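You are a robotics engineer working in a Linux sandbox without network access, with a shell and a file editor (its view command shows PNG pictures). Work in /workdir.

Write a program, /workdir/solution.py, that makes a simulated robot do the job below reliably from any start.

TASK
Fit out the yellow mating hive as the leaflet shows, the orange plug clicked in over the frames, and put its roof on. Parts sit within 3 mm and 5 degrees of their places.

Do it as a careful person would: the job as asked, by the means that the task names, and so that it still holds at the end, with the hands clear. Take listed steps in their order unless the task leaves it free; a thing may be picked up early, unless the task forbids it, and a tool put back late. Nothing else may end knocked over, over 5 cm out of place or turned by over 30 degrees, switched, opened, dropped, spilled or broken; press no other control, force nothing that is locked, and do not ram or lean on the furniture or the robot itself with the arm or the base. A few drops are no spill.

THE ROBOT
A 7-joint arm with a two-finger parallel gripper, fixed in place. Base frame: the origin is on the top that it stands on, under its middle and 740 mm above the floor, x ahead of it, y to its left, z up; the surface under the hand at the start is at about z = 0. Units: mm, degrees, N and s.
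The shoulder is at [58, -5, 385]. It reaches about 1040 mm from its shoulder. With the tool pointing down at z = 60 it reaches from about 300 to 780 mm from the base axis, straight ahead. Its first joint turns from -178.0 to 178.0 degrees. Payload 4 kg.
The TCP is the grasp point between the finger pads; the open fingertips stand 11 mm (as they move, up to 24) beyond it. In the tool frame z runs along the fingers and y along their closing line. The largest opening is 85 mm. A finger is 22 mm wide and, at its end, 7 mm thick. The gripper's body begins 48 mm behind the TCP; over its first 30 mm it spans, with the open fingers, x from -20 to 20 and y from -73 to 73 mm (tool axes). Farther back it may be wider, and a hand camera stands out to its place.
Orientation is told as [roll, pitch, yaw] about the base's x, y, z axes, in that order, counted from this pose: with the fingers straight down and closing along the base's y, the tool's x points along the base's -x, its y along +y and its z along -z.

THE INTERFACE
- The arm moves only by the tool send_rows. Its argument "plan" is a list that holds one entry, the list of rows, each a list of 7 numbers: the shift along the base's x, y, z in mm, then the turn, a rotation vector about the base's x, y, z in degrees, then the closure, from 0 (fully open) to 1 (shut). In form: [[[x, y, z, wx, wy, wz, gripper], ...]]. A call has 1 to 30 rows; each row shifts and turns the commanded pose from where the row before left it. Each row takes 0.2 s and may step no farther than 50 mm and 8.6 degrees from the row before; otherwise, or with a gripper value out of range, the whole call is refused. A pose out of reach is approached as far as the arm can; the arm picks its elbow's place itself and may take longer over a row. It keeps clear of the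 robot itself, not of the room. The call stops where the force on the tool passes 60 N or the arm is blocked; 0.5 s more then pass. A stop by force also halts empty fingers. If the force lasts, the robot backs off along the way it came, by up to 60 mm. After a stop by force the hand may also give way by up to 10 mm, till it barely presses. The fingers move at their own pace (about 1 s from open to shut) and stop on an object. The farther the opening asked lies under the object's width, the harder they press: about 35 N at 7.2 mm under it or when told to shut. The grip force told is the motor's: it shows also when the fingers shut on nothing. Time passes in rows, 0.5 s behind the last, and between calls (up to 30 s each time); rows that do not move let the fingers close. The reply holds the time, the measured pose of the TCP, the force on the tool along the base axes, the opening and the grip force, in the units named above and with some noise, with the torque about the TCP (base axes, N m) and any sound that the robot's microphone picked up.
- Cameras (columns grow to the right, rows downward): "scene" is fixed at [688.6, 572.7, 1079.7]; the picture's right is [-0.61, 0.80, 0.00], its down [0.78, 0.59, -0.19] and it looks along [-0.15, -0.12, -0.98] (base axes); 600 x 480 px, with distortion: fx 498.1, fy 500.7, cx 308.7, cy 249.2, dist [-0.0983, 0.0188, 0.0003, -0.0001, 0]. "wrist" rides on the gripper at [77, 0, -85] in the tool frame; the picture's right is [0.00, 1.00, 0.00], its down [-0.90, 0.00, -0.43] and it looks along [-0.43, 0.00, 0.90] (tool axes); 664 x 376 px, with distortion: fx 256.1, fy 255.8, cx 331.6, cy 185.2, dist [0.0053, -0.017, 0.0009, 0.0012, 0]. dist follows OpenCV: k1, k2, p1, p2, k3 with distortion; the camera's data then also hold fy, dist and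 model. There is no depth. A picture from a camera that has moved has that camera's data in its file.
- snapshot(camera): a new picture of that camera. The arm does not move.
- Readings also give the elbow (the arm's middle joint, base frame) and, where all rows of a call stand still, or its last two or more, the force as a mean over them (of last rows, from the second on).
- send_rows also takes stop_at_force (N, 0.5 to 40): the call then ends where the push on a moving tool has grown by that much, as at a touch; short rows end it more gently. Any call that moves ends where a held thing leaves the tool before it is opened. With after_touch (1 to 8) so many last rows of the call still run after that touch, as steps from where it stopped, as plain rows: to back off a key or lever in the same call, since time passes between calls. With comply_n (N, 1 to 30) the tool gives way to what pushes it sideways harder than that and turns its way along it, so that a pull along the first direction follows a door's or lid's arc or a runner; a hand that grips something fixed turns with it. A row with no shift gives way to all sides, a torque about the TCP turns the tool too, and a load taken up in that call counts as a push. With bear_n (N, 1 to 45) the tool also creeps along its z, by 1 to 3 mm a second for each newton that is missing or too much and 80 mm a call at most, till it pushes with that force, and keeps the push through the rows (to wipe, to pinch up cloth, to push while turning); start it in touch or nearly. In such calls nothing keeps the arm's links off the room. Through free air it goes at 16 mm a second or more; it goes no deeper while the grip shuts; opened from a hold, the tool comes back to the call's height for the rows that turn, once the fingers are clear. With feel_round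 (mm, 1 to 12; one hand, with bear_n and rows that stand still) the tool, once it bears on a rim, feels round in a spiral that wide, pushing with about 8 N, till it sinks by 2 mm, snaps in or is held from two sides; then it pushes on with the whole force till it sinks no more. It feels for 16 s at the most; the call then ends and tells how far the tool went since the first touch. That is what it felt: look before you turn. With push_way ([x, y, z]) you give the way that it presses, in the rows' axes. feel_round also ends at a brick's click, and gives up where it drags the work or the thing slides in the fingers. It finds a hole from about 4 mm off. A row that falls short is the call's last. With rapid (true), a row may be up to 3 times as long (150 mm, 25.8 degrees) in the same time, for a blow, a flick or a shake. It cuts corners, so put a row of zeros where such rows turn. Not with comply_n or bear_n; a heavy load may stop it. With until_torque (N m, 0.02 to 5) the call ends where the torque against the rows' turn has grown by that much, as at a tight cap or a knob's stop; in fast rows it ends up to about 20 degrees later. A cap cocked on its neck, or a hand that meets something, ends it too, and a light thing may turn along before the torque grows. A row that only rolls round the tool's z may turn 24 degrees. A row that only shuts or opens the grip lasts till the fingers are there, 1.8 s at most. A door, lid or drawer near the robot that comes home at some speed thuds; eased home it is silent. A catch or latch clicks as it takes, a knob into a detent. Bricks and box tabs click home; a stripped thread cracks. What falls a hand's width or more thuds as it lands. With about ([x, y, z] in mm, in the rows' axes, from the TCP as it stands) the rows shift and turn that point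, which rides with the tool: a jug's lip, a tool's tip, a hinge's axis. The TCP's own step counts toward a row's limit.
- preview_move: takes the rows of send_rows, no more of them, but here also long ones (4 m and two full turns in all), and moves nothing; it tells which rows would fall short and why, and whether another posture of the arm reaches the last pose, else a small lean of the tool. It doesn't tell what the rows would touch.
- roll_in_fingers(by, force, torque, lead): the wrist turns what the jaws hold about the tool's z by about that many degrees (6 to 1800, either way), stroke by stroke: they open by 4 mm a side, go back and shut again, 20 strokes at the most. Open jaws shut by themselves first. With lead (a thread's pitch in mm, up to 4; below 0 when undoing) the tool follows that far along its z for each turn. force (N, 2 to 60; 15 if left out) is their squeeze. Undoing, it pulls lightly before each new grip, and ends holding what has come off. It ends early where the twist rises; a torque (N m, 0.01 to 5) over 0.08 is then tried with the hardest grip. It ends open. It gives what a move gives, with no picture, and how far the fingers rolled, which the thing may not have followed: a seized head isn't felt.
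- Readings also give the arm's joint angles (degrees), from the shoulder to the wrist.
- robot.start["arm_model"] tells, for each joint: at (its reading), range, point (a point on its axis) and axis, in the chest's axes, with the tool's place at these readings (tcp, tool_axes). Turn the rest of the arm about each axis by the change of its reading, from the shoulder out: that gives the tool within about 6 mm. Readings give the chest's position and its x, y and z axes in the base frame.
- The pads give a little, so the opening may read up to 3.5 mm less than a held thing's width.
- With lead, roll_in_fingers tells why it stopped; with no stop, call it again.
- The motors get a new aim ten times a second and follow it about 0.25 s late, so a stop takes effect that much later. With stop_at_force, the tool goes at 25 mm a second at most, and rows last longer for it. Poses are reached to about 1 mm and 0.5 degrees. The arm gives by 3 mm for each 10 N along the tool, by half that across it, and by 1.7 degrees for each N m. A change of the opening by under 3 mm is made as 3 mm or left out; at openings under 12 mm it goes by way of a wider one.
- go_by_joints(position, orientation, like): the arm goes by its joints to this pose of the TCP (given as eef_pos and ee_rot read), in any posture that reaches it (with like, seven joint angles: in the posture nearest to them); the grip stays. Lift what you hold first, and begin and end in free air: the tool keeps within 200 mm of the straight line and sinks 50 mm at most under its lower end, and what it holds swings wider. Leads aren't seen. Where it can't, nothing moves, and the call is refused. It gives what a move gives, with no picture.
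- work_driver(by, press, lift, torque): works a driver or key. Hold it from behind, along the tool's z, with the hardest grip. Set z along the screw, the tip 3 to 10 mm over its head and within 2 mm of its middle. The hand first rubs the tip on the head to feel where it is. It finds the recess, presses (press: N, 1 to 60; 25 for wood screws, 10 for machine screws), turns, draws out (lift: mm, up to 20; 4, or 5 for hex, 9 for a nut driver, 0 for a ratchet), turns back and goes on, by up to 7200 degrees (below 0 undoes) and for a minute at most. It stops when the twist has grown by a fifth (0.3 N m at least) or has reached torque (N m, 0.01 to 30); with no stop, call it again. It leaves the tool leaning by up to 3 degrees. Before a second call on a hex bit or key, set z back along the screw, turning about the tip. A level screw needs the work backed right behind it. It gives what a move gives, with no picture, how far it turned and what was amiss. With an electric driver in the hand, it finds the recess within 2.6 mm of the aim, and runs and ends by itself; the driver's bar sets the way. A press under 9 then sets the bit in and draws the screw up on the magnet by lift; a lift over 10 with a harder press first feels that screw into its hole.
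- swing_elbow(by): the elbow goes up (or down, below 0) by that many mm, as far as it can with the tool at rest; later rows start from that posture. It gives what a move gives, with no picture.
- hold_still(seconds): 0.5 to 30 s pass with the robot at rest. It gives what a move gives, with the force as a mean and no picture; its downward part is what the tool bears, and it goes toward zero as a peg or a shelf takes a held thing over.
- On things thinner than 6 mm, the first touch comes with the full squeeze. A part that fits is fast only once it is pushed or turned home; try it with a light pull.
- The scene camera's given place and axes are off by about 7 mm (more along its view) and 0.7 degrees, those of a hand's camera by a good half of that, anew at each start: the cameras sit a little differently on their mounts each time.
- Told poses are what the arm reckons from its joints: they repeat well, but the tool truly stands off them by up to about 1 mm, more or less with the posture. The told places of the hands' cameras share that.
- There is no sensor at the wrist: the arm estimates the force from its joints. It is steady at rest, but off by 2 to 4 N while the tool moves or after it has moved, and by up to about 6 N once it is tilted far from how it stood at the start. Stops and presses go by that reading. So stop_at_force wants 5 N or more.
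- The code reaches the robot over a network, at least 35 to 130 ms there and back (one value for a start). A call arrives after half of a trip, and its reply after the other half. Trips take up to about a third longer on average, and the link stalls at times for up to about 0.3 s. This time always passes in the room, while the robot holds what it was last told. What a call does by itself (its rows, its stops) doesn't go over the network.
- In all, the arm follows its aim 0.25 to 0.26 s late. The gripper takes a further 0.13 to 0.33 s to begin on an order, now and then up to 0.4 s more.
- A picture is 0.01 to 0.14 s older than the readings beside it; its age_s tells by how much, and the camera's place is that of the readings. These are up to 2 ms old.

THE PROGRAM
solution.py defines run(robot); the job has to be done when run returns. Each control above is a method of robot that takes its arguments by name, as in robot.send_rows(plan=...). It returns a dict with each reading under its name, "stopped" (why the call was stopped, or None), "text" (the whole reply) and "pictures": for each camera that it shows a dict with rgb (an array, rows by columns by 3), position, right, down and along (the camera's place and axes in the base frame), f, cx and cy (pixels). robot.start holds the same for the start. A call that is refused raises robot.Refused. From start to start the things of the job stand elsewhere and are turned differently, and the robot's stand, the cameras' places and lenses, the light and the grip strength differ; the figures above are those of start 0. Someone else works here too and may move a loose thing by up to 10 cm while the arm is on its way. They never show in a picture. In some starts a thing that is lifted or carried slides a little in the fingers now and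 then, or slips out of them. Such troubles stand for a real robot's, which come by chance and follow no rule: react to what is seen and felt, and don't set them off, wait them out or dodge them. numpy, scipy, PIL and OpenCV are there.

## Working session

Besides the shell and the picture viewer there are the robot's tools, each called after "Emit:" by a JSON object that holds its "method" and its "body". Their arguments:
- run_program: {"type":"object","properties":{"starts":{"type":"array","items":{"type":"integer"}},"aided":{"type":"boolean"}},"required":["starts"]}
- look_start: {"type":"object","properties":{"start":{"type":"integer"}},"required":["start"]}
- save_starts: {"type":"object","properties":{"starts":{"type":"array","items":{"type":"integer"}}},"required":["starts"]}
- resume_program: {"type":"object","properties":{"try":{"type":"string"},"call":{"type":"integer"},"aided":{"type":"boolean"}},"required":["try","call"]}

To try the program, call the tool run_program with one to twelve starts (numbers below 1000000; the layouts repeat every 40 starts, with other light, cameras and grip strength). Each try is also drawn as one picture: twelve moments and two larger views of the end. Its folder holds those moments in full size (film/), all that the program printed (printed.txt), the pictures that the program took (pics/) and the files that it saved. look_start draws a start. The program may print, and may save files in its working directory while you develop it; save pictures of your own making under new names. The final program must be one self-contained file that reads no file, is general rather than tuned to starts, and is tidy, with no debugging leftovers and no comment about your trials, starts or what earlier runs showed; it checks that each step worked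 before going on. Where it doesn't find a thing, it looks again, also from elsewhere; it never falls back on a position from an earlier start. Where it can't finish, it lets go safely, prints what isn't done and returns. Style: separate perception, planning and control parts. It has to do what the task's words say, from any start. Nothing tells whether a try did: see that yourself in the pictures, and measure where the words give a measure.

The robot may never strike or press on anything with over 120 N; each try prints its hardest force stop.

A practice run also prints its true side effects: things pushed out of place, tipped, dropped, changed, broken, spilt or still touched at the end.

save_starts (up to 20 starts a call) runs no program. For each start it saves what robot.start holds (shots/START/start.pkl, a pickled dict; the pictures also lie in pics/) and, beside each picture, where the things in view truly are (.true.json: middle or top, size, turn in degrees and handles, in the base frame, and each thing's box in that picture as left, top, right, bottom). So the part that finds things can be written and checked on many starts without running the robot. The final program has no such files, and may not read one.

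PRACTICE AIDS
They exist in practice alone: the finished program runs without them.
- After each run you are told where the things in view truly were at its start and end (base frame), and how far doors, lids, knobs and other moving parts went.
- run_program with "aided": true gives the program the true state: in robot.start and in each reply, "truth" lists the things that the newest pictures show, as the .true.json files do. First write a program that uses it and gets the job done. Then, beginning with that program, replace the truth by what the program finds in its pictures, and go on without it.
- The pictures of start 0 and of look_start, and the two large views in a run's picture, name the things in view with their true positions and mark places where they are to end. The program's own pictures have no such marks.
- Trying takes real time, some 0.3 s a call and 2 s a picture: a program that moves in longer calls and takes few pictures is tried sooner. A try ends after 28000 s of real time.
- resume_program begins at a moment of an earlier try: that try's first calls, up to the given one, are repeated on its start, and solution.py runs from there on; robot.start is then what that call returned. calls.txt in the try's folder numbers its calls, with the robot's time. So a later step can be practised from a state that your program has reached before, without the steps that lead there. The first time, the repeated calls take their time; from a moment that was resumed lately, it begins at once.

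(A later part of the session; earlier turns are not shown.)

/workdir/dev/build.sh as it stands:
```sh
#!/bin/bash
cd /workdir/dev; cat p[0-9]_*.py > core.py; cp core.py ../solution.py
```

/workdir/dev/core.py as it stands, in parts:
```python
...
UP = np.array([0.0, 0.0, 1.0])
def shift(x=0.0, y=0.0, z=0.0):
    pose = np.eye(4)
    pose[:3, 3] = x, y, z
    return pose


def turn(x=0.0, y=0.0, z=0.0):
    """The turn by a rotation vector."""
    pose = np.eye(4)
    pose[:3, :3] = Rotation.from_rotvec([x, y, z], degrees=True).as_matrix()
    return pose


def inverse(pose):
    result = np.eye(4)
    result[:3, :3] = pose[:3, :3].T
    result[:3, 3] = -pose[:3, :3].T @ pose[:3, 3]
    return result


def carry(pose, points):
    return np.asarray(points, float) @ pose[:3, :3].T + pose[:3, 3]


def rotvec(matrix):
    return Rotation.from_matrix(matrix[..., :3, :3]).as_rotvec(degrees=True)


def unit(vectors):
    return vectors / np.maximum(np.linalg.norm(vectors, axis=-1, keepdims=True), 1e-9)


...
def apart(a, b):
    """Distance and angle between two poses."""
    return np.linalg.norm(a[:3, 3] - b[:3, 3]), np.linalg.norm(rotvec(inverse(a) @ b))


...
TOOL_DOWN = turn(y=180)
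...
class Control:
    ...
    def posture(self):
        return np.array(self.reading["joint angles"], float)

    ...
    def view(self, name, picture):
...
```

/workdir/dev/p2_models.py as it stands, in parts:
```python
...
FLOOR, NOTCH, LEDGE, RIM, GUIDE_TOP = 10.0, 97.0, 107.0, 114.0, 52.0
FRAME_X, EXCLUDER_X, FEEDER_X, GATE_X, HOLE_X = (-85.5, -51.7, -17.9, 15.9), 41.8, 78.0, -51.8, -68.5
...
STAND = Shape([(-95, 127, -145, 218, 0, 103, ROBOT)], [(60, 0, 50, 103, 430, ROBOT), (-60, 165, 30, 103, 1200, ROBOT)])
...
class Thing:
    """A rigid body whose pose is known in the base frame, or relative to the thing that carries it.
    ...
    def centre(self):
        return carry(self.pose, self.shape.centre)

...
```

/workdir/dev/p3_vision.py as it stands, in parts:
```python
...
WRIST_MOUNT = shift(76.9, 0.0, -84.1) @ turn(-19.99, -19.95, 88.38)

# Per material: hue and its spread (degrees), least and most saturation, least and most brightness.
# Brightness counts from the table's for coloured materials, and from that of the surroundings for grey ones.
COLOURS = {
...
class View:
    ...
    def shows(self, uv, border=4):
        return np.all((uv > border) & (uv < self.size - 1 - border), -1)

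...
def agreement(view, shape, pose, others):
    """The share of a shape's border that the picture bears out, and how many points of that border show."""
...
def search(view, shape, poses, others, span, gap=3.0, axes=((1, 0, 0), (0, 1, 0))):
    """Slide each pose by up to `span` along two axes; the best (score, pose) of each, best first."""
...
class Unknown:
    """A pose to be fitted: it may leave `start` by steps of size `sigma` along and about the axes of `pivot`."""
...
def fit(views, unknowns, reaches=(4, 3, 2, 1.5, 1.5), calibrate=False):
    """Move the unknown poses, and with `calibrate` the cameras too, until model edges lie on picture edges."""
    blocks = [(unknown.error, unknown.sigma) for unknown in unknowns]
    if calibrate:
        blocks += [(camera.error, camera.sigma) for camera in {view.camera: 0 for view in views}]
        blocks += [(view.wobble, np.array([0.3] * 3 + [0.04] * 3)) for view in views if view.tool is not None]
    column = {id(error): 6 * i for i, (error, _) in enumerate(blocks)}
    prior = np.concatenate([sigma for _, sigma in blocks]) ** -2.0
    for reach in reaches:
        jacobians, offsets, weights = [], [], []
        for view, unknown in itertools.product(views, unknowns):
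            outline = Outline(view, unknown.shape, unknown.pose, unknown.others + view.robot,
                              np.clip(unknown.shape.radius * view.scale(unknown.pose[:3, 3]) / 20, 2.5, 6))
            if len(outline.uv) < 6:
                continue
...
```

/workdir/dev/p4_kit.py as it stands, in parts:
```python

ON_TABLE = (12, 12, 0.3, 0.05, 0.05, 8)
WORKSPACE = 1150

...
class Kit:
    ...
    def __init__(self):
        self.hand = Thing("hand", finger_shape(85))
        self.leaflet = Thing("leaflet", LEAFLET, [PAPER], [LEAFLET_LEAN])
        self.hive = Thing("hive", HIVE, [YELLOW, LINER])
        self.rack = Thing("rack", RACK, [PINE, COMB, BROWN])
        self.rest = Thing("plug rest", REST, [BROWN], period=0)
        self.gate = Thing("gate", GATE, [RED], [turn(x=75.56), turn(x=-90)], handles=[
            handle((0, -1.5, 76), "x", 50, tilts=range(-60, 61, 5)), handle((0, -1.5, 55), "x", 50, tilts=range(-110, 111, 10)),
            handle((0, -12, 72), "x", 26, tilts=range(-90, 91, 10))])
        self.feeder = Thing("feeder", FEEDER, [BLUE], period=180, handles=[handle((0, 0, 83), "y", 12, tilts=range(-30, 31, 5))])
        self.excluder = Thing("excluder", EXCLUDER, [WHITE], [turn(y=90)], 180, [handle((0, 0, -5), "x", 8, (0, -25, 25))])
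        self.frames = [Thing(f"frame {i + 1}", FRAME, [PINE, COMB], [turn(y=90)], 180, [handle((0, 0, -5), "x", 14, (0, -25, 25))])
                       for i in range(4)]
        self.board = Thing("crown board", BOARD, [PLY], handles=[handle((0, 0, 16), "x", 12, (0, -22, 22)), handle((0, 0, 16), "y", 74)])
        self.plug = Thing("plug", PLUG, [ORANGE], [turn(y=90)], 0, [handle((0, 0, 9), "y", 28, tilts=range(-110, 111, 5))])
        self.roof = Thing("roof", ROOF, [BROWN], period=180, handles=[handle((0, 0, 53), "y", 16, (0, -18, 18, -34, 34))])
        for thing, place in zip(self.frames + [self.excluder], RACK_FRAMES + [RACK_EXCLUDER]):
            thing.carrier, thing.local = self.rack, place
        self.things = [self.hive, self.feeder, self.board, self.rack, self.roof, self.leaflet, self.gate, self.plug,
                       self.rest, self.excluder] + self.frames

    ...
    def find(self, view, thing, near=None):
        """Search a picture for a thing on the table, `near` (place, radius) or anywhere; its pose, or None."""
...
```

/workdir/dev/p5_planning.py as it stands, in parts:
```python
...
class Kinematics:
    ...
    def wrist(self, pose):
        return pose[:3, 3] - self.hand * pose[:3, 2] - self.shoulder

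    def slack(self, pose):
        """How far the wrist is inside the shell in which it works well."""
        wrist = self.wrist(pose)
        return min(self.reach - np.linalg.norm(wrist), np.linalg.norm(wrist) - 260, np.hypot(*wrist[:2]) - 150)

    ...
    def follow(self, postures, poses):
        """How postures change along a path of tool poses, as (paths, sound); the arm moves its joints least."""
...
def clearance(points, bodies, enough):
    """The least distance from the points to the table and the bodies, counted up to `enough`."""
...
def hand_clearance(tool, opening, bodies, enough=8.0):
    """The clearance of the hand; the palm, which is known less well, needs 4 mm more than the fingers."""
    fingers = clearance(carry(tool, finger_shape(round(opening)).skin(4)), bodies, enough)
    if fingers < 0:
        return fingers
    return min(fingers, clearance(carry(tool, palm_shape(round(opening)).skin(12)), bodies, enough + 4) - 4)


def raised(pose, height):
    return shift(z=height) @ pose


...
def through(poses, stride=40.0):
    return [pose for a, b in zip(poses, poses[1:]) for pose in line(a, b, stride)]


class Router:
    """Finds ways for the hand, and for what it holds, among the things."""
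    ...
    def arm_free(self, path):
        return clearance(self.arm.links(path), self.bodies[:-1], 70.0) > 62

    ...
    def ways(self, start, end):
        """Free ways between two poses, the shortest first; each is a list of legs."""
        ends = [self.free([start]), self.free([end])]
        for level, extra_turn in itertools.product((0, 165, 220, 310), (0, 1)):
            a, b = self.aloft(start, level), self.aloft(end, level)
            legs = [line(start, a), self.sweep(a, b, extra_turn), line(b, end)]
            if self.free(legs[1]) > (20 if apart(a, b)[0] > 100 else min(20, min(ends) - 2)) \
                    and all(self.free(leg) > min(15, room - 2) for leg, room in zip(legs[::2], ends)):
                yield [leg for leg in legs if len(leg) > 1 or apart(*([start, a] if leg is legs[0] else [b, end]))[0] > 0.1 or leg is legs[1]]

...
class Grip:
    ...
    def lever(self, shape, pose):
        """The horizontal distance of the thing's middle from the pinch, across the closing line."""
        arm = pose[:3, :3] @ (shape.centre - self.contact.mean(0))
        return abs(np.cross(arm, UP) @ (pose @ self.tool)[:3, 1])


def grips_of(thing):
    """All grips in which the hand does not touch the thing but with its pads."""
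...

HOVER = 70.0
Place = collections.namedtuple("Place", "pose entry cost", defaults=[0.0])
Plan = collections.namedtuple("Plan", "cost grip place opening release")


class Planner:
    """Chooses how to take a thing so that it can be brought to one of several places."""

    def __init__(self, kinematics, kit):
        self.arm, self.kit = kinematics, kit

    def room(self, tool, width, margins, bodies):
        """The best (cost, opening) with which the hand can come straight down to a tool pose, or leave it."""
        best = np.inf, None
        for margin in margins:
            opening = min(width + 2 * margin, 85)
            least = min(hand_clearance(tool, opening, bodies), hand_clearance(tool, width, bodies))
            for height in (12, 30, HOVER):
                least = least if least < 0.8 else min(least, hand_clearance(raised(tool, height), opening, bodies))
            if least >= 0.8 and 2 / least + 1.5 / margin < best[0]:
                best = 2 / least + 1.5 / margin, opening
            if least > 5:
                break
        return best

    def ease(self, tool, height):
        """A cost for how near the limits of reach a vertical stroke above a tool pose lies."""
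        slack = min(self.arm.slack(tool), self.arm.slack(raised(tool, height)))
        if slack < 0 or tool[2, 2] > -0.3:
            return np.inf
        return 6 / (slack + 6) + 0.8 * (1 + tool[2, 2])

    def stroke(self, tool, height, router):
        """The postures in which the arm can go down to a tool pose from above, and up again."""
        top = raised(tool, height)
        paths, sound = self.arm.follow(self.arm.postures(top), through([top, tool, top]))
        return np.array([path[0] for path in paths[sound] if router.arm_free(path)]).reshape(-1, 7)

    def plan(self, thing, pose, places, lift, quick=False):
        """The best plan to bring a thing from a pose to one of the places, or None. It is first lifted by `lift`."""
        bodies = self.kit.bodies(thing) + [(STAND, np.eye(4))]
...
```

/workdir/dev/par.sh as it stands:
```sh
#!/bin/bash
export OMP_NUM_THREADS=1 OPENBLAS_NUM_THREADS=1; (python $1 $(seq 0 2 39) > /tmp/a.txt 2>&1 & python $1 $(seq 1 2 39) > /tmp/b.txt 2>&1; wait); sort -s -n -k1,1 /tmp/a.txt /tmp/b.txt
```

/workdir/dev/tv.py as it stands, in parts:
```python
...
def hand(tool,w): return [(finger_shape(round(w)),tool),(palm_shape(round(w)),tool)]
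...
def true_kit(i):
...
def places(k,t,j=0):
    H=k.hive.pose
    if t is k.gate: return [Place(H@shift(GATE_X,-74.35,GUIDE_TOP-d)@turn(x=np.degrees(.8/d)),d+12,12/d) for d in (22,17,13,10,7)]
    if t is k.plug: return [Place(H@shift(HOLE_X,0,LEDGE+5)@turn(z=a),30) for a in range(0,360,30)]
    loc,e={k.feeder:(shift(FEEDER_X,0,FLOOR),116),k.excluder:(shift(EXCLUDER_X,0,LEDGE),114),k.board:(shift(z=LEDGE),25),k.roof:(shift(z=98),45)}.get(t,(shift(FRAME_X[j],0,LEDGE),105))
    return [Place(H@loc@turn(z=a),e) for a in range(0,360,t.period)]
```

View /workdir/view/a.png

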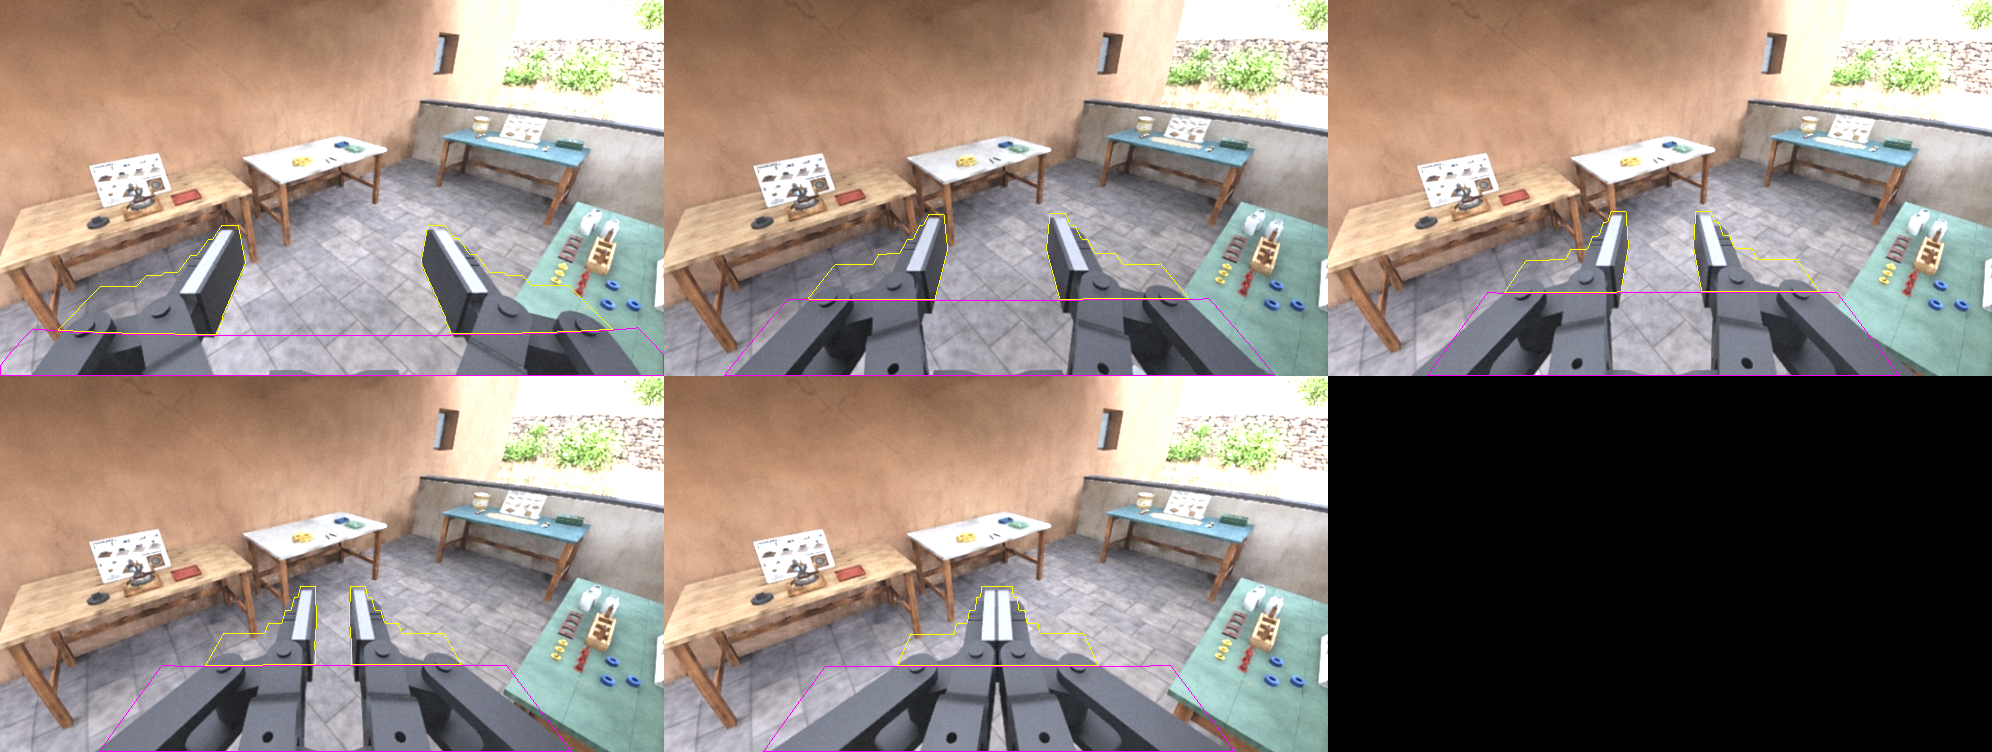

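```bash
cd /workdir/dev; python - <<'E'
s=open('p3_vision.py').read()
s=s.replace('''    if calibrate:
        blocks += [(camera.error, camera.sigma) for camera in {view.camera: 0 for view in views}]
        blocks += [(view.wobble, np.array([0.3] * 3 + [0.04] * 3)) for view in views if view.tool is not None]
''','''    blocks += [(view.wobble, WOBBLE) for view in views if view.tool is not None]
    if calibrate:
        blocks += [(camera.error, camera.sigma) for camera in {view.camera: 0 for view in views}]
''')
s=s.replace('''
# Per material:''','''WOBBLE = np.array([0.3, 0.3, 0.3, 0.05, 0.05, 0.05])

# Per material:''')
open('p3_vision.py','w').write(s)
s=open('p4_kit.py').read()
s=s.replace("ON_TABLE = (12, 12, 0.3, 0.05, 0.05, 8)\n","""# How far a pose may be off, along and about the axes: on the table, in a slot, in the fingers.
ON_TABLE = (12, 12, 0.05, 0.02, 0.02, 8)
IN_SLOT = (2, 3, 2, 2, 2, 2)
IN_HAND = (4, 0.7, 4, 0.5, 4, 0.5)
""")
s+='''
    def find_anywhere(self, view, thing):
        """Search the bench round the hive; whether the thing was found."""
        near = (self.hive.centre[:2], 520 if thing is self.leaflet else 700) if self.hive.known and thing is not self.hive else None
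        pose = self.find(view, thing, near)
        if pose is not None:
            thing.pose = pose
        return pose is not None

    def unknown(self, thing, sigma, pose=None):
        pose = thing.pose if pose is None else pose
        pivot = self.hand.pose @ shift(z=15) if thing.carrier is self.hand else shift(*carry(pose, thing.shape.centre))
        if thing.carrier in (self.hive, self.rack):
            pivot[:3, :3] = thing.carrier.pose[:3, :3]
        others = [(other.shape, other.pose) for other in self.things if other.known and other is not thing]
        return Unknown(thing.shape, pose, pivot, sigma, others)

    def refit(self, view, thing, sigma, pose=None):
        """Fit a thing to a picture, from where it is thought to be; (share, points, pose)."""
        unknown = self.unknown(thing, sigma, pose)
        fit([view], [unknown], (6, 4, 3, 2, 1.5) if view.tool is not None else (4, 3, 2, 1.5))
        return (*agreement(view, thing.shape, unknown.pose, unknown.others + view.robot), unknown.pose)

    def track(self, view, thing):
        """Bring the pose of a thing on the table up to date. True if seen, False if it has gone, None if out of sight."""
        share, count, pose = self.refit(view, thing, ON_TABLE)
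        if count < (25 if view.tool is None else 60):
            return None
        if share < 0.5:
            pose = self.find(view, thing, (thing.centre[:2], 150))
            if pose is None or self.share < share + 0.1:
                return None if share > 0.35 else False
        if view.tool is not None or np.linalg.norm(carry(pose, thing.shape.centre) - thing.centre) > 7 or apart(pose, thing.pose)[1] > 15:
            thing.pose = pose
        return True

    def loose(self):
        return [thing for thing in self.things if thing.carrier is None]

    def update(self, view):
        """Look for all things on the table in a picture of the whole bench."""
        for thing in self.loose():
            if not thing.known or self.track(view, thing) is False:
                self.find_anywhere(view, thing)

    def calibrate(self, views, things):
        """Fit the cameras' errors together with the poses of things that these pictures show."""
        unknowns = [self.unknown(thing, ON_TABLE) for thing in things]
        fit(views, unknowns, (8, 6, 4, 3, 2, 1.5), calibrate=True)
        for thing, unknown in zip(things, unknowns):
            thing.pose = unknown.pose

    def gauge(self, view, part):
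        """Measure a held part and the hive in one picture, so that errors of the camera cancel; whether the part shows."""
        share, _, pose = self.refit(view, part, IN_HAND)
        if share < 0.55:
            pinch, tool = self.hand.pose @ shift(z=15), self.hand.pose
            turned = [pinch @ turn(y=angle) @ inverse(pinch) @ part.pose for angle in range(-60, 61, 4)]
            guesses = search(view, part.shape, turned, self.bodies(part) + view.robot, 24, 3.0, tool[:3, [0, 2]].T)
            tries = [self.refit(view, part, IN_HAND, guess) for _, guess in guesses[:5]]
            share, _, pose = max(tries + [(share, 0, pose)], key=lambda result: result[0])
        self.share = share
        if share < 0.35:
            return False
        part.pose = pose
        if self.track(view, self.hive):
            unknowns = [self.unknown(part, IN_HAND), self.unknown(self.hive, (1.5, 1.5, 0.05, 0.02, 0.02, 0.6))]
            fit([view], unknowns, (2, 1.5, 1.5))
            part.pose, self.hive.pose = (unknown.pose for unknown in unknowns)
        return True
'''
open('p4_kit.py','w').write(s)

s=open('p5_planning.py').read()
a=s.index("HOVER = 70.0")
s=s[:a]+'''HOVER = 70.0
Place = collections.namedtuple("Place", "pose entry cost", defaults=[0.0])
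Plan = collections.namedtuple("Plan", "cost grip start place opening release onward")


class Planner:
    """Chooses how to take a thing so that it can be brought to one of several places."""

    def __init__(self, kinematics, kit):
        self.arm, self.kit = kinematics, kit

    def room(self, tool, width, margins, bodies):
        """The best (cost, opening) with which the hand can come straight down to a tool pose, or leave it."""
        best = np.inf, None
        for margin in margins:
            opening = min(width + 2 * margin, 85)
            least = hand_clearance(tool, opening, bodies)
            for height, gap in ((0, width), (12, opening), (30, opening), (HOVER, opening)):
                least = least if least < 0.8 else min(least, hand_clearance(raised(tool, height), gap, bodies))
            if least >= 0.8 and 2 / least + 1.5 / margin < best[0]:
                best = 2 / least + 1.5 / margin, opening
            if least > 5:
                break
        return best

    def ease(self, tools, height):
        """A cost for how near the limits of reach a vertical stroke above each tool pose lies."""
        slack = np.minimum(self.arm.slack(tools), self.arm.slack(raised(tools, height)))
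        cost = 6 / (np.abs(slack) + 6) + 0.8 * (1 + tools[..., 2, 2])
        return np.where((slack < 0) | (tools[..., 2, 2] > -0.3), np.inf, cost)

    def stroke(self, tool, height, router):
        """The postures in which the arm can go down to a tool pose from above, and up again."""
        top = raised(tool, height)
        paths, sound = self.arm.follow(self.arm.postures(top), through([top, tool, top]))
        return np.array([path[0] for path in paths[sound] if router.arm_free(path)]).reshape(-1, 7)

    def plan(self, thing, start, places, grips=None):
        """The best plan to bring a thing from a pose to one of the places, or None."""
        bodies, grips = self.kit.bodies(thing) + [(STAND, np.eye(4))], grips or grips_of(thing)
        tools = np.array([grip.tool for grip in grips])
        costs = np.array([self.ease(place.pose @ tools, place.entry) + place.cost for place in places])
        costs += self.ease(start @ tools, HOVER) + [grip.cost + grip.lever(thing.shape, places[0].pose) / 15 for grip in grips]
        rooms, plans = {}, []
        for index, number in zip(*np.unravel_index(np.argsort(costs, axis=None), costs.shape)):
            cost, grip, place = costs[index, number], grips[number], places[index]
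            best = min((plan.cost for plan in plans), default=np.inf)
            if cost + 1.0 >= best or len(plans) > 12:
                break
            if number not in rooms:
                rooms[number] = self.room(start @ grip.tool, grip.width, (9, 6, 4, 2.5), bodies)
            taking, opening = rooms[number]
            if cost + taking < best:
                leaving, release = self.room(place.pose @ grip.tool, grip.width, (6, 4, 2.5), bodies)
                if cost + taking + leaving < best:
                    strain, onward = self.carrying(thing, grip, start, place, bodies[:-1])
                    if strain < np.inf:
                        plans.append(Plan(cost + taking + leaving + strain, grip, start, place, opening, release, onward))
        return min(plans, key=lambda plan: plan.cost, default=None)

    def carrying(self, thing, grip, start, place, bodies):
        """A cost for the arm's postures from the pick to the place, and the way if it needs no change of posture."""
        router = Router(self.arm, bodies, grip.width, (thing.shape, inverse(grip.tool)))
        pick, put = start @ grip.tool, place.pose @ grip.tool
        postures = self.stroke(pick, HOVER, router)
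        if not len(postures) or not len(self.stroke(put, place.entry, router)):
            return np.inf, []
        route = router.route(postures, raised(pick, HOVER), raised(put, place.entry), [put])
        return (2.0, []) if route is None else (min(route[0] / 4, 2.0), sum(route[1], []) + [put])

    def usable(self, thing, places, margins):
        """A spread of the grips that have room at one of the places, and the cost of each there."""
        bodies, found = self.kit.bodies(thing) + [(STAND, np.eye(4))], {}
        for grip in sorted(grips_of(thing), key=lambda grip: grip.cost + grip.lever(thing.shape, places[0].pose) / 15):
            kind = tuple(np.round(grip.tool[:3, :3], 2).flat)
            costs = [self.ease(place.pose @ grip.tool, place.entry) + place.cost for place in places]
            for index in np.argsort(costs)[:5]:
                if kind not in found and costs[index] < np.inf:
                    room = self.room(places[index].pose @ grip.tool, grip.width, margins, bodies)[0]
                    if room < np.inf:
                        found[kind] = grip, grip.cost + costs[index] + room
        return [grip for grip, _ in found.values()], np.array([cost for _, cost in found.values()])

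    def stage(self, thing, start, places):
        """A plan that lays a thing down on the table where it can be taken to one of the places, or None."""
        sides = [self.usable(thing, [Place(start, HOVER)], (6, 2.5)), self.usable(thing, places, (4, 2.5))]
        if not all(grips for grips, _ in sides):
            return None
        bodies, here, skin = self.kit.bodies(thing) + [(STAND, np.eye(4))], carry(start, thing.shape.centre), thing.shape.skin(20)
        steps = np.arange(-520, 521, 40)
        sites = [here[:2] + step for step in itertools.product(steps, steps) if self.kit.on_bench(here[:2] + step, 0.5 * thing.shape.radius + 10)]
        poses = np.array([shift(*site) @ turn(z=yaw) @ shift(*-carry(rest, thing.shape.centre)[:2]) @ rest
                          for rest in thing.rests for site in sites for yaw in range(0, 360, 20)])
        costs = np.linalg.norm(poses[:, :2, 3] - start[:2, 3], axis=1) / 500 + np.linalg.norm(rotvec(poses @ inverse(start)), axis=1) / 300
        for grips, cost in sides:
            costs += np.sort(self.ease(poses[:, None] @ np.array([grip.tool for grip in grips]), HOVER) + cost, axis=1)[:, :3].mean(1)
        plans, tried = [], []
        for index in np.argsort(costs)[:np.isfinite(costs).sum()]:
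            pose = poses[index]
            if clearance(carry(raised(pose, 30), skin) * (1, 1, 0.5) + 20 * UP, bodies, 25.0) < 22 \\
                    or any(np.less(apart(pose, other), (50, 30)).all() for other in tried):
                continue
            tried.append(pose)
            second = self.plan(thing, pose, places, sides[1][0])
            first = second and self.plan(thing, start, [Place(pose, 30)], sides[0][0])
            if first:
                plans.append(first._replace(cost=first.cost + second.cost))
            if len(plans) >= 5 or len(tried) > 150:
                break
        return min(plans, key=lambda plan: plan.cost, default=None)

    def vantages(self, target, distance, pose, avoid=()):
        """Tool poses from which the wrist camera sees a point; those near the given pose come first."""
        bodies, options = self.kit.bodies(), []
        for yaw, tilt in itertools.product(range(0, 360, 20), (-15, 0, 15, 30, 45, 60)):
            tool = turn(z=yaw) @ turn(y=tilt) @ TOOL_DOWN
            sight = tool[:3, :3] @ unit(np.array([-0.25, 0, 1]))
            tool[:3, 3] = target - distance * sight - tool[:3, :3] @ WRIST_MOUNT[:3, 3]
            if self.arm.slack(tool) > 5 and all(apart(tool, other)[1] > 55 for other in avoid):
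                beam = target - np.linspace(0.3, 1, 20)[:, None] * distance * sight
                cost = apart(tool, pose)[1] / 150 + 3 * (1 + sight[2]) + 20 / self.arm.slack(tool) + (clearance(beam, bodies, 25.0) < 20) * 2
                options.append((cost, tool))
        return [tool for _, tool in sorted(options, key=lambda option: option[0]) if hand_clearance(tool, 85, bodies, 30.0) >= 25]
'''
s=s.replace('''        return pose[:3, 3] - self.hand * pose[:3, 2] - self.shoulder''','''        return pose[..., :3, 3] - self.hand * pose[..., :3, 2] - self.shoulder''')
s=s.replace('''        return min(self.reach - np.linalg.norm(wrist), np.linalg.norm(wrist) - 260, np.hypot(*wrist[:2]) - 150)''','''        span = np.linalg.norm(wrist, axis=-1)
        return np.min([self.reach - span, span - 260, np.linalg.norm(wrist[..., :2], axis=-1) - 150], 0)''')
s=s.replace("                yield [leg for leg in legs if len(leg) > 1 or apart(*([start, a] if leg is legs[0] else [b, end]))[0] > 0.1 or leg is legs[1]]","                yield legs")
open('p5_planning.py','w').write(s)
s=open('p4_kit.py').read()
s=s.replace('''    def loose(self):''','''    def mark_bench(self):
        """Note the stretch of the bench that the things stand on: it is sure to bear a part."""
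        feet = np.vstack([carry(pose, shape.skin(20)) for shape, pose in self.bodies()] + [[(60, 0, 0)]])
        self.bench = cv2.convexHull(feet[feet[:, 2] < 12, :2].astype(np.float32))

    def on_bench(self, site, margin):
        return cv2.pointPolygonTest(self.bench, (float(site[0]), float(site[1])), True) > margin

    def loose(self):''')
s=s.replace("        self.hand = Thing(","        self.bench = None\n        self.hand = Thing(")
open('p4_kit.py','w').write(s)
E
./build.sh; cat > t10.py <<'E'
from tv import *
for i in map(int,sys.argv[1:]):
    k,K,r=true_kit(i); k.mark_bench(); pl=Planner(K,k); out=f'{i:2d}'; t0=time.time()
    for t in [k.gate,k.feeder,k.excluder]+k.frames[::-1]+[k.board,k.plug,k.roof]:
        j=k.frames.index(t) if t in k.frames else 0
        P=places(k,t,j)
        if t.known and t in (k.gate,k.board,k.plug,k.roof):
            t1=time.time(); p=pl.plan(t,t.pose,P)
            if p is None:
                p=pl.stage(t,t.pose,P)
                out+=f' |{t.name[:2]} '+('NONE   ' if p is None else f'staged {p.cost:3.1f} {apart(p.start,p.place.pose)[0]:.0f}mm {apart(p.start,p.place.pose)[1]:.0f}deg {"" if p.onward else "SWING"} {time.time()-t1:.0f}s')
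        t.carrier=None; t.pose=P[0].pose if t is not k.gate else k.hive.pose@shift(GATE_X,-74.7,FLOOR)
    print(out,f'{time.time()-t0:.0f}s',flush=True)
E
./par.sh t10.py
```

```text
 0 |ga staged 10.5 11mm 51deg  10s 18s
 1 |pl staged 7.6 127mm 45deg  14s 21s
 2 |cr staged 4.7 440mm 142deg  13s 23s
 3 11s
 4 |pl staged 7.5 80mm 27deg  14s 20s
 5 17s
 6 |ga staged 10.9 70mm 34deg  17s 24s
 7 11s
 8 |ro NONE    10s
 9 |pl staged 8.0 57mm 37deg  28s 37s
10 |pl staged 7.9 56mm 43deg  22s 30s
11 |pl staged 7.5 56mm 34deg  18s 27s
12 |pl staged 8.6 56mm 55deg  24s 29s
13 |ga staged 10.7 238mm 7deg  14s |pl staged 7.7 56mm 63deg  21s 38s
14 |ga staged 11.0 73mm 56deg  19s |pl staged 8.1 57mm 43deg  27s 49s
15 |ga NONE    |cr staged 4.7 160mm 2deg  4s |pl staged 7.5 2mm 74deg  21s |ro NONE    30s
16 15s
17 |ga staged 11.6 74mm 8deg  8s 14s
18 |cr staged 5.1 160mm 63deg  7s |pl staged 7.9 1mm 43deg  20s 31s
19 |ga staged 10.5 52mm 78deg  16s 24s
20 |pl staged 7.7 1mm 53deg  27s 34s
21 12s
22 |ga staged 10.8 66mm 23deg  21s 28s
23 |pl staged 7.7 56mm 99deg  14s 19s
24 14s
25 |cr staged 4.7 165mm 2deg  6s 13s
26 |ro NONE    13s
27 |pl staged 8.0 127mm 32deg  11s 17s
28 8s
29 |cr staged 5.2 200mm 10deg  5s |pl staged 8.1 2mm 107deg  23s 33s
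30 |cr staged 5.4 408mm 106deg  6s |pl staged 7.9 127mm 4deg  23s |ro NONE    33s
31 |ga NONE    11s
32 |ga staged 10.5 93mm 18deg  10s 19s
33 |pl staged 8.3 88mm 79deg  28s 34s
34 |pl staged 8.5 41mm 58deg  29s 35s
35 |ga staged 11.6 349mm 8deg  10s |cr staged 5.9 120mm 3deg  2s |pl staged 7.6 57mm 38deg  17s |ro NONE    31s
36 |pl staged 7.5 1mm 60deg  27s 37s
37 12s
38 7s
39 |ga staged 10.9 309mm 21deg  12s 18s
```

```bash
cd /workdir; ls; ls dev; wc -l dev/p[0-9]_*.py; cat dev/build.sh; cat dev/p1_geometry.py
```

```text
dev
pics
runs
shots
solution.py
start0
view
build.sh
core.py
e1.py
e2.py
e3.py
hive1.pkl
kin0.py
kin_test.py
m1.py
m2.py
m3.py
meas.py
mont.py
p1_geometry.py
p2_models.py
p3_vision.py
p4_kit.py
p5_planning.py
p6_control.py
par.sh
r1.py
s1.pkl
sceneerr.pkl
t1.py
t10.py
t11.py
t2.py
t3.py
t4.py
t5.py
t6.py
t7.py
t8.py
t9.py
tv.py
xlib.py
   89 dev/p1_geometry.py
  218 dev/p2_models.py
  292 dev/p3_vision.py
  162 dev/p4_kit.py
  372 dev/p5_planning.py
   82 dev/p6_control.py
 1215 total
#!/bin/bash
cd /workdir/dev; cat p[0-9]_*.py > core.py; cp core.py ../solution.py
import collections
import functools
import itertools
import warnings

import cv2
import numpy as np
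from scipy.spatial.transform import Rotation

# =============================================================================
# Geometry: poses are 4 x 4 matrices, lengths are mm, angles are degrees
# =============================================================================

UP = np.array([0.0, 0.0, 1.0])


def shift(x=0.0, y=0.0, z=0.0):
    pose = np.eye(4)
    pose[:3, 3] = x, y, z
    return pose


def turn(x=0.0, y=0.0, z=0.0):
    """The turn by a rotation vector."""
    pose = np.eye(4)
    pose[:3, :3] = Rotation.from_rotvec([x, y, z], degrees=True).as_matrix()
    return pose


def inverse(pose):
    result = np.eye(4)
    result[:3, :3] = pose[:3, :3].T
    result[:3, 3] = -pose[:3, :3].T @ pose[:3, 3]
    return result


def carry(pose, points):
    return np.asarray(points, float) @ pose[:3, :3].T + pose[:3, 3]


def rotvec(matrix):
    return Rotation.from_matrix(matrix[..., :3, :3]).as_rotvec(degrees=True)


def unit(vectors):
    return vectors / np.maximum(np.linalg.norm(vectors, axis=-1, keepdims=True), 1e-9)


def heading(vector):
    return np.degrees(np.arctan2(vector[1], vector[0]))


def apart(a, b):
    """Distance and angle between two poses."""
    return np.linalg.norm(a[:3, 3] - b[:3, 3]), np.linalg.norm(rotvec(inverse(a) @ b))


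def nudged(pose, step):
    """The pose shifted by step[:3] and turned by step[3:] about its own origin, in the outer axes."""
    result = turn(*step[3:]) @ pose
    result[:3, 3] = pose[:3, 3] + step[:3]
    return result


def difference(pose, origin):
    """The step that nudges origin to pose."""
    return np.r_[pose[:3, 3] - origin[:3, 3], rotvec(pose[:3, :3] @ origin[:3, :3].T)]


def between(a, b, count):
    """Evenly spaced poses after a, up to b."""
    step = difference(b, a)
    return [nudged(a, step * (i + 1) / count) for i in range(count)]


TOOL_DOWN = turn(y=180)


def pose_of_reading(reading):
    pose = shift(*reading["eef_pos"])
    pose[:3, :3] = Rotation.from_euler("xyz", reading["ee_rot"], degrees=True).as_matrix()
    return pose @ TOOL_DOWN


def angles_of_pose(pose):
    with warnings.catch_warnings():
        warnings.simplefilter("ignore")
        return Rotation.from_matrix((pose @ TOOL_DOWN)[:3, :3]).as_euler("xyz", degrees=True)
```

```bash
cd /workdir; cat dev/p2_models.py
```

```text
# =============================================================================
# Models: the parts of the kit and the robot's hand, as boxes and round rods
# =============================================================================

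MATERIALS = ["yellow", "pine", "liner", "brown", "comb", "white", "red", "blue", "orange", "wax",
             "ply", "tin", "green", "hole", "paper", "robot"]
YELLOW, PINE, LINER, BROWN, COMB, WHITE, RED, BLUE, ORANGE, WAX, PLY, TIN, GREEN, HOLE, PAPER, ROBOT = range(16)
BACKGROUND = -1
CORNERS = np.array(list(itertools.product((0, 1), repeat=3)))
BOX_EDGES = [(a, b) for a in range(8) for b in range(a) if np.abs(CORNERS[a] - CORNERS[b]).sum() == 1]


class Shape:
    """Boxes are (x0, x1, y0, y1, z0, z1, material); rods, along z, are (x, y, radius, z0, z1, material)."""

    def __init__(self, boxes=(), rods=()):
        self.boxes, self.rods = list(boxes), list(rods)
        bounds = self.boxes + [(x - r, x + r, y - r, y + r, z0, z1, m) for x, y, r, z0, z1, m in self.rods]
        bounds = np.array(bounds, float)
        self.low = np.minimum(bounds[:, 0:6:2], bounds[:, 1:6:2])
        self.high = np.maximum(bounds[:, 0:6:2], bounds[:, 1:6:2])
        self.material = bounds[:, 6].astype(int)
        self.centre = (self.low.min(0) + self.high.max(0)) / 2
        self.half = self.high.max(0) - self.centre
        self.radius = np.linalg.norm(self.half)
        count = len(self.boxes)
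        corners = np.where(CORNERS, self.high[:count, None], self.low[:count, None])
        self.edges = corners[:, BOX_EDGES].reshape(-1, 2, 3)
        self.skins = {}

    def cast(self, origin, rays):
        """Distance, material and face number of what each unit ray meets first."""
        count, rows = len(self.boxes), np.arange(len(rays))
        slope = 1 / np.where(np.abs(rays) < 1e-9, 1e-9, rays)
        low, high = self.low - origin, self.high - origin
        enter = np.full((len(rays), len(low)), -np.inf)
        leave, side = -enter, np.zeros(enter.shape, int)
        for axis in range(3):
            a, b = low[:, axis] * slope[:, axis, None], high[:, axis] * slope[:, axis, None]
            near, leave = np.minimum(a, b), np.minimum(leave, np.maximum(a, b))
            side[near > enter] = axis
            enter = np.maximum(enter, near)
        for i, (x, y, radius, *_) in enumerate(self.rods, count):
            offset = origin[:2] - (x, y)
            a, b = np.sum(rays[:, :2] ** 2, 1) + 1e-12, rays[:, :2] @ offset
            square = b * b - a * (offset @ offset - radius ** 2)
            root = np.sqrt(np.maximum(square, 0))
            side[(-b - root) / a > enter[:, i] - 1e-6, i] = 0
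            enter[:, i] = np.where(square > 0, np.maximum(enter[:, i], (-b - root) / a), np.inf)
            leave[:, i] = np.minimum(leave[:, i], (-b + root) / a)
        enter[(enter > leave) | (enter < 0)] = np.inf
        first = enter.argmin(1)
        axis = side[rows, first]
        level = np.where(rays[rows, axis] > 0, self.low[first, axis], self.high[first, axis])
        return enter[rows, first], self.material[first], np.round(level * 4).astype(int) * 3 + axis

    def distance(self, points):
        """Distance of each point from the shape, below 0 inside it."""
        gap = np.maximum(self.low - points[:, None], points[:, None] - self.high)
        for i, (x, y, radius, *_) in enumerate(self.rods, len(self.boxes)):
            gap[:, i, 0], gap[:, i, 1] = np.hypot(points[:, 0] - x, points[:, 1] - y) - radius, -radius
        return (np.linalg.norm(np.maximum(gap, 0), axis=2) + np.minimum(gap.max(2), 0)).min(1)

    def skin(self, spacing):
        """Points spread over the surface."""
        if spacing not in self.skins:
            points = []
            for low, high in zip(self.low[:len(self.boxes)], self.high):
                axes = [np.linspace(a, b, int(np.ceil((b - a) / spacing)) + 1) for a, b in zip(low, high)]
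                points.append(np.stack(np.meshgrid(*axes), -1).reshape(-1, 3))
            for x, y, radius, z0, z1, _ in self.rods:
                angle = np.linspace(0, 2 * np.pi, max(12, int(6.3 * radius / spacing)), endpoint=False)
                for z in np.linspace(z0, z1, int(np.ceil((z1 - z0) / spacing)) + 1):
                    points.append(np.c_[x + radius * np.cos(angle), y + radius * np.sin(angle), 0 * angle + z])
            points = np.unique(np.vstack(points).round(2), axis=0)
            self.skins[spacing] = points[self.distance(points) > -0.1]
        return self.skins[spacing]

    def boxes_at(self, pose):
        """The boxes at a pose whose axes lie nearly along the outer ones."""
        square = shift(*pose[:3, 3])
        square[:3, :3] = np.round(pose[:3, :3])
        corners = np.stack([carry(square, self.low), carry(square, self.high)], -1).reshape(-1, 6)
        return [(*corner, box[6]) for corner, box in zip(corners, self.boxes)]


def both_sides(axis, *box):
    """A box and its mirror image across the plane normal to an axis."""
    twin = list(box)
    twin[2 * axis:2 * axis + 2] = -box[2 * axis + 1], -box[2 * axis]
    return [box, tuple(twin)]


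# The hive stands on z = 0. Its frames hang at the -x end and its entrance is in the -y wall.
FLOOR, NOTCH, LEDGE, RIM, GUIDE_TOP = 10.0, 97.0, 107.0, 114.0, 52.0
FRAME_X, EXCLUDER_X, FEEDER_X, GATE_X, HOLE_X = (-85.5, -51.7, -17.9, 15.9), 41.8, 78.0, -51.8, -68.5


def hive_shape():
    boxes = [(-121, 121, -74, 74, 0, FLOOR, LINER), (GATE_X - 40, GATE_X + 40, -104, -74, 0, FLOOR, LINER)]
    boxes += both_sides(1, -121, 121, 68, 74, FLOOR, RIM, YELLOW) + both_sides(0, 115, 121, -68, 68, FLOOR, RIM, YELLOW)
    boxes += both_sides(0, 105, 115, -68, 68, FLOOR, LEDGE, LINER) + both_sides(1, -105, 105, 58, 68, FLOOR, NOTCH, LINER)
    cuts = [-105] + [x + s * 8 for x in FRAME_X for s in (-1, 1)] + [EXCLUDER_X - 5, EXCLUDER_X + 5, 105]
    for x0, x1 in zip(cuts[::2], cuts[1::2]):
        boxes += both_sides(1, x0, x1, 58, 68, NOTCH, LEDGE, LINER)
    boxes += both_sides(1, 47, 51, 50, 58, FLOOR, 90, LINER)
    for s in (-1, 1):
        boxes += [(GATE_X + s * 26.5, GATE_X + s * 34.5, -78.5, -74, FLOOR, GUIDE_TOP, LINER),
                  (GATE_X + s * 20, GATE_X + s * 34.5, -82.5, -78.5, FLOOR, GUIDE_TOP, LINER)]
    return Shape(boxes)


HIVE = hive_shape()

# Frames and the excluder have their origin in the middle of the top bar's upper face.
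FRAME = Shape([(-7, 7, -67, 67, -10, 0, PINE), (-5, 5, -54, 54, -86, -80, PINE), (-2, 2, -48, 48, -80, -10, COMB)]
              + both_sides(1, -5, 5, 48, 54, -80, -10, PINE))
EXCLUDER = Shape([(-4, 4, -67, 67, -10, 0, WHITE), (-2, 2, -57, 57, -94.5, -88, WHITE)]
                 + both_sides(1, -2, 2, 50, 57, -88, -10, WHITE) + [(-1, 1, -50, 50, -88, -10, ROBOT)])

# The rack's origin is between its second and third slot.
RACK_FRAMES = [shift(x, 0, 94) for x in (-60, -20, 20, 60)]
RACK_EXCLUDER = shift(98, 0, 102.5)
RACK = Shape([(-80, 152, -50, 50, 0, 8, BROWN)]
             + [(x + s * gap, x + s * (gap + 4.5), -30, 30, 8, 30, BROWN) for s in (-1, 1)
                for x, gap in ((-60, 6), (-20, 6), (20, 6), (60, 6), (98, 3), (133, 2.5))])

# The gate's origin is at the foot of its back; its lug points to -y.
GATE = Shape([(-25, 25, -3, 0, 7, 80, RED), (-13, 13, -19, -3, 62, 80, RED)]
             + both_sides(0, 15.5, 25, -3, 0, 0, 7, RED) + both_sides(0, 3.5, 8.5, -3, 0, 0, 7, RED))
FEEDER = Shape([(-22, 22, -53, 53, 0, 3, BLUE), (-22, 22, -6, 6, 76, 90, BLUE)]
               + both_sides(0, 22, 25, -56, 56, 0, 90, BLUE) + both_sides(1, -22, 22, 53, 56, 0, 90, BLUE))

# The plug's origin is under its head.
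PLUG = Shape(rods=[(0, 0, 14, 0, 16, ORANGE), (0, 0, 9.5, -6, 0, ORANGE), (0, 0, 5.5, -19, -6, WAX)])
REST = Shape(rods=[(0, 0, 23, 0, 24, BROWN), (0, 0, 10.5, 23, 24.05, HOLE)])
BOARD = Shape([(-114, 114, -67, 67, 0, 5, PLY), (-6, 6, -37, 37, 5, 23, BROWN)], [(HOLE_X, 0, 10.3, 4, 5.05, HOLE)])
ROOF = Shape([(-130.5, 130.5, -83.5, 83.5, 38.5, 40, TIN), (-45, 45, -8, 8, 40, 62, BROWN)]
             + both_sides(0, 124, 130, -83, 83, 0, 38.5, GREEN) + both_sides(1, -124, 124, 77, 83, 0, 38.5, GREEN))

# The leaflet leans back from its foot.
LEAFLET = Shape([(-210, 210, 0, 3, 10, 307, PAPER), (-200, 200, 1, 3, 0, 10, ROBOT)])
LEAFLET_LEAN = turn(x=-31.3)

# The robot's own plate, column and pole, in the base frame.
STAND = Shape([(-95, 127, -145, 218, 0, 103, ROBOT)], [(60, 0, 50, 103, 430, ROBOT), (-60, 165, 30, 103, 1200, ROBOT)])


def fingertip(width):
    """How far the fingertips stand beyond the TCP at this opening."""
    return np.sqrt(57.5 ** 2 - (width / 2 - 5.7) ** 2) - 33.0


@functools.lru_cache(None)
def finger_shape(width):
    y, z = width / 2, fingertip(width)
    boxes = []
    for box in ((-11, 11, y, y + 7.8, z - 10, z), (-11, 11, y, y + 9.5, z - 20, z - 10),
                (-11, 11, y, y + 12, z - 30, z - 20), (-12, 12, y, y + 16, z - 38, z - 30),
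                (-14, 14, y, y + 31, z - 58, z - 38), (-19.5, 19.5, y - 2, y + 14, z - 58, z - 39)):
        boxes += both_sides(1, *box, ROBOT)
    return Shape(boxes)


@functools.lru_cache(None)
def knuckle_shape(width):
    span, z = max(width / 2 + 31, 48), fingertip(width) - 58
    return Shape([(-20, 20, -span, span, -62, z, ROBOT), (-20, 20, -max(span, 64), max(span, 64), -100, -62, ROBOT)])


@functools.lru_cache(None)
def palm_shape(width):
    fittings = [(36, 70, -6, 6, -128, -94, ROBOT), (64, 101, -15, 15, -121, -80, ROBOT),
                (-64, -36, -18, 18, -128, -82, ROBOT), (38, 80, -47, 47, -172, -138, ROBOT)]
    return Shape(knuckle_shape(width).boxes + fittings, [(0, 0, 39, -140, -78, ROBOT), (0, 0, 47, -200, -140, ROBOT)])


def handle(point, closing, width, slides=(0,), tilts=range(-70, 71, 5)):
    """A place to pinch along a thing's "x" or "y". The hand may slide across it, and tilt from straight down."""
    return shift(*point) @ turn(z=90 * (closing == "x")) @ TOOL_DOWN, width, slides, tilts


class Thing:
    """A rigid body whose pose is known in the base frame, or relative to the thing that carries it.

    `marks` are the materials by which it is spotted, `rests` the ways in which it can lie on the table,
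    `period` is the turn about its z that leaves it the same, and `handles` tell where it can be pinched.
    """

    def __init__(self, name, shape, marks=(), rests=(np.eye(4),), period=360, handles=()):
        self.name, self.shape, self.marks, self.period, self.handles = name, shape, marks, period, handles
        self.rests = [shift(z=-carry(rest, shape.skin(6))[:, 2].min()) @ rest for rest in rests]
        self.carrier, self.local = None, None

    @property
    def known(self):
        return self.local is not None and (self.carrier is None or self.carrier.known)

    @property
    def pose(self):
        return self.local if self.carrier is None else self.carrier.pose @ self.local

    @pose.setter
    def pose(self, pose):
        self.local = pose if self.carrier is None else inverse(self.carrier.pose) @ pose

    @property
    def centre(self):
        return carry(self.pose, self.shape.centre)

    def ride(self, carrier):
        pose = self.pose
        self.carrier = carrier
        self.pose = pose

    def rides(self, other):
        return self.carrier is not None and (self.carrier is other or self.carrier.rides(other))
```

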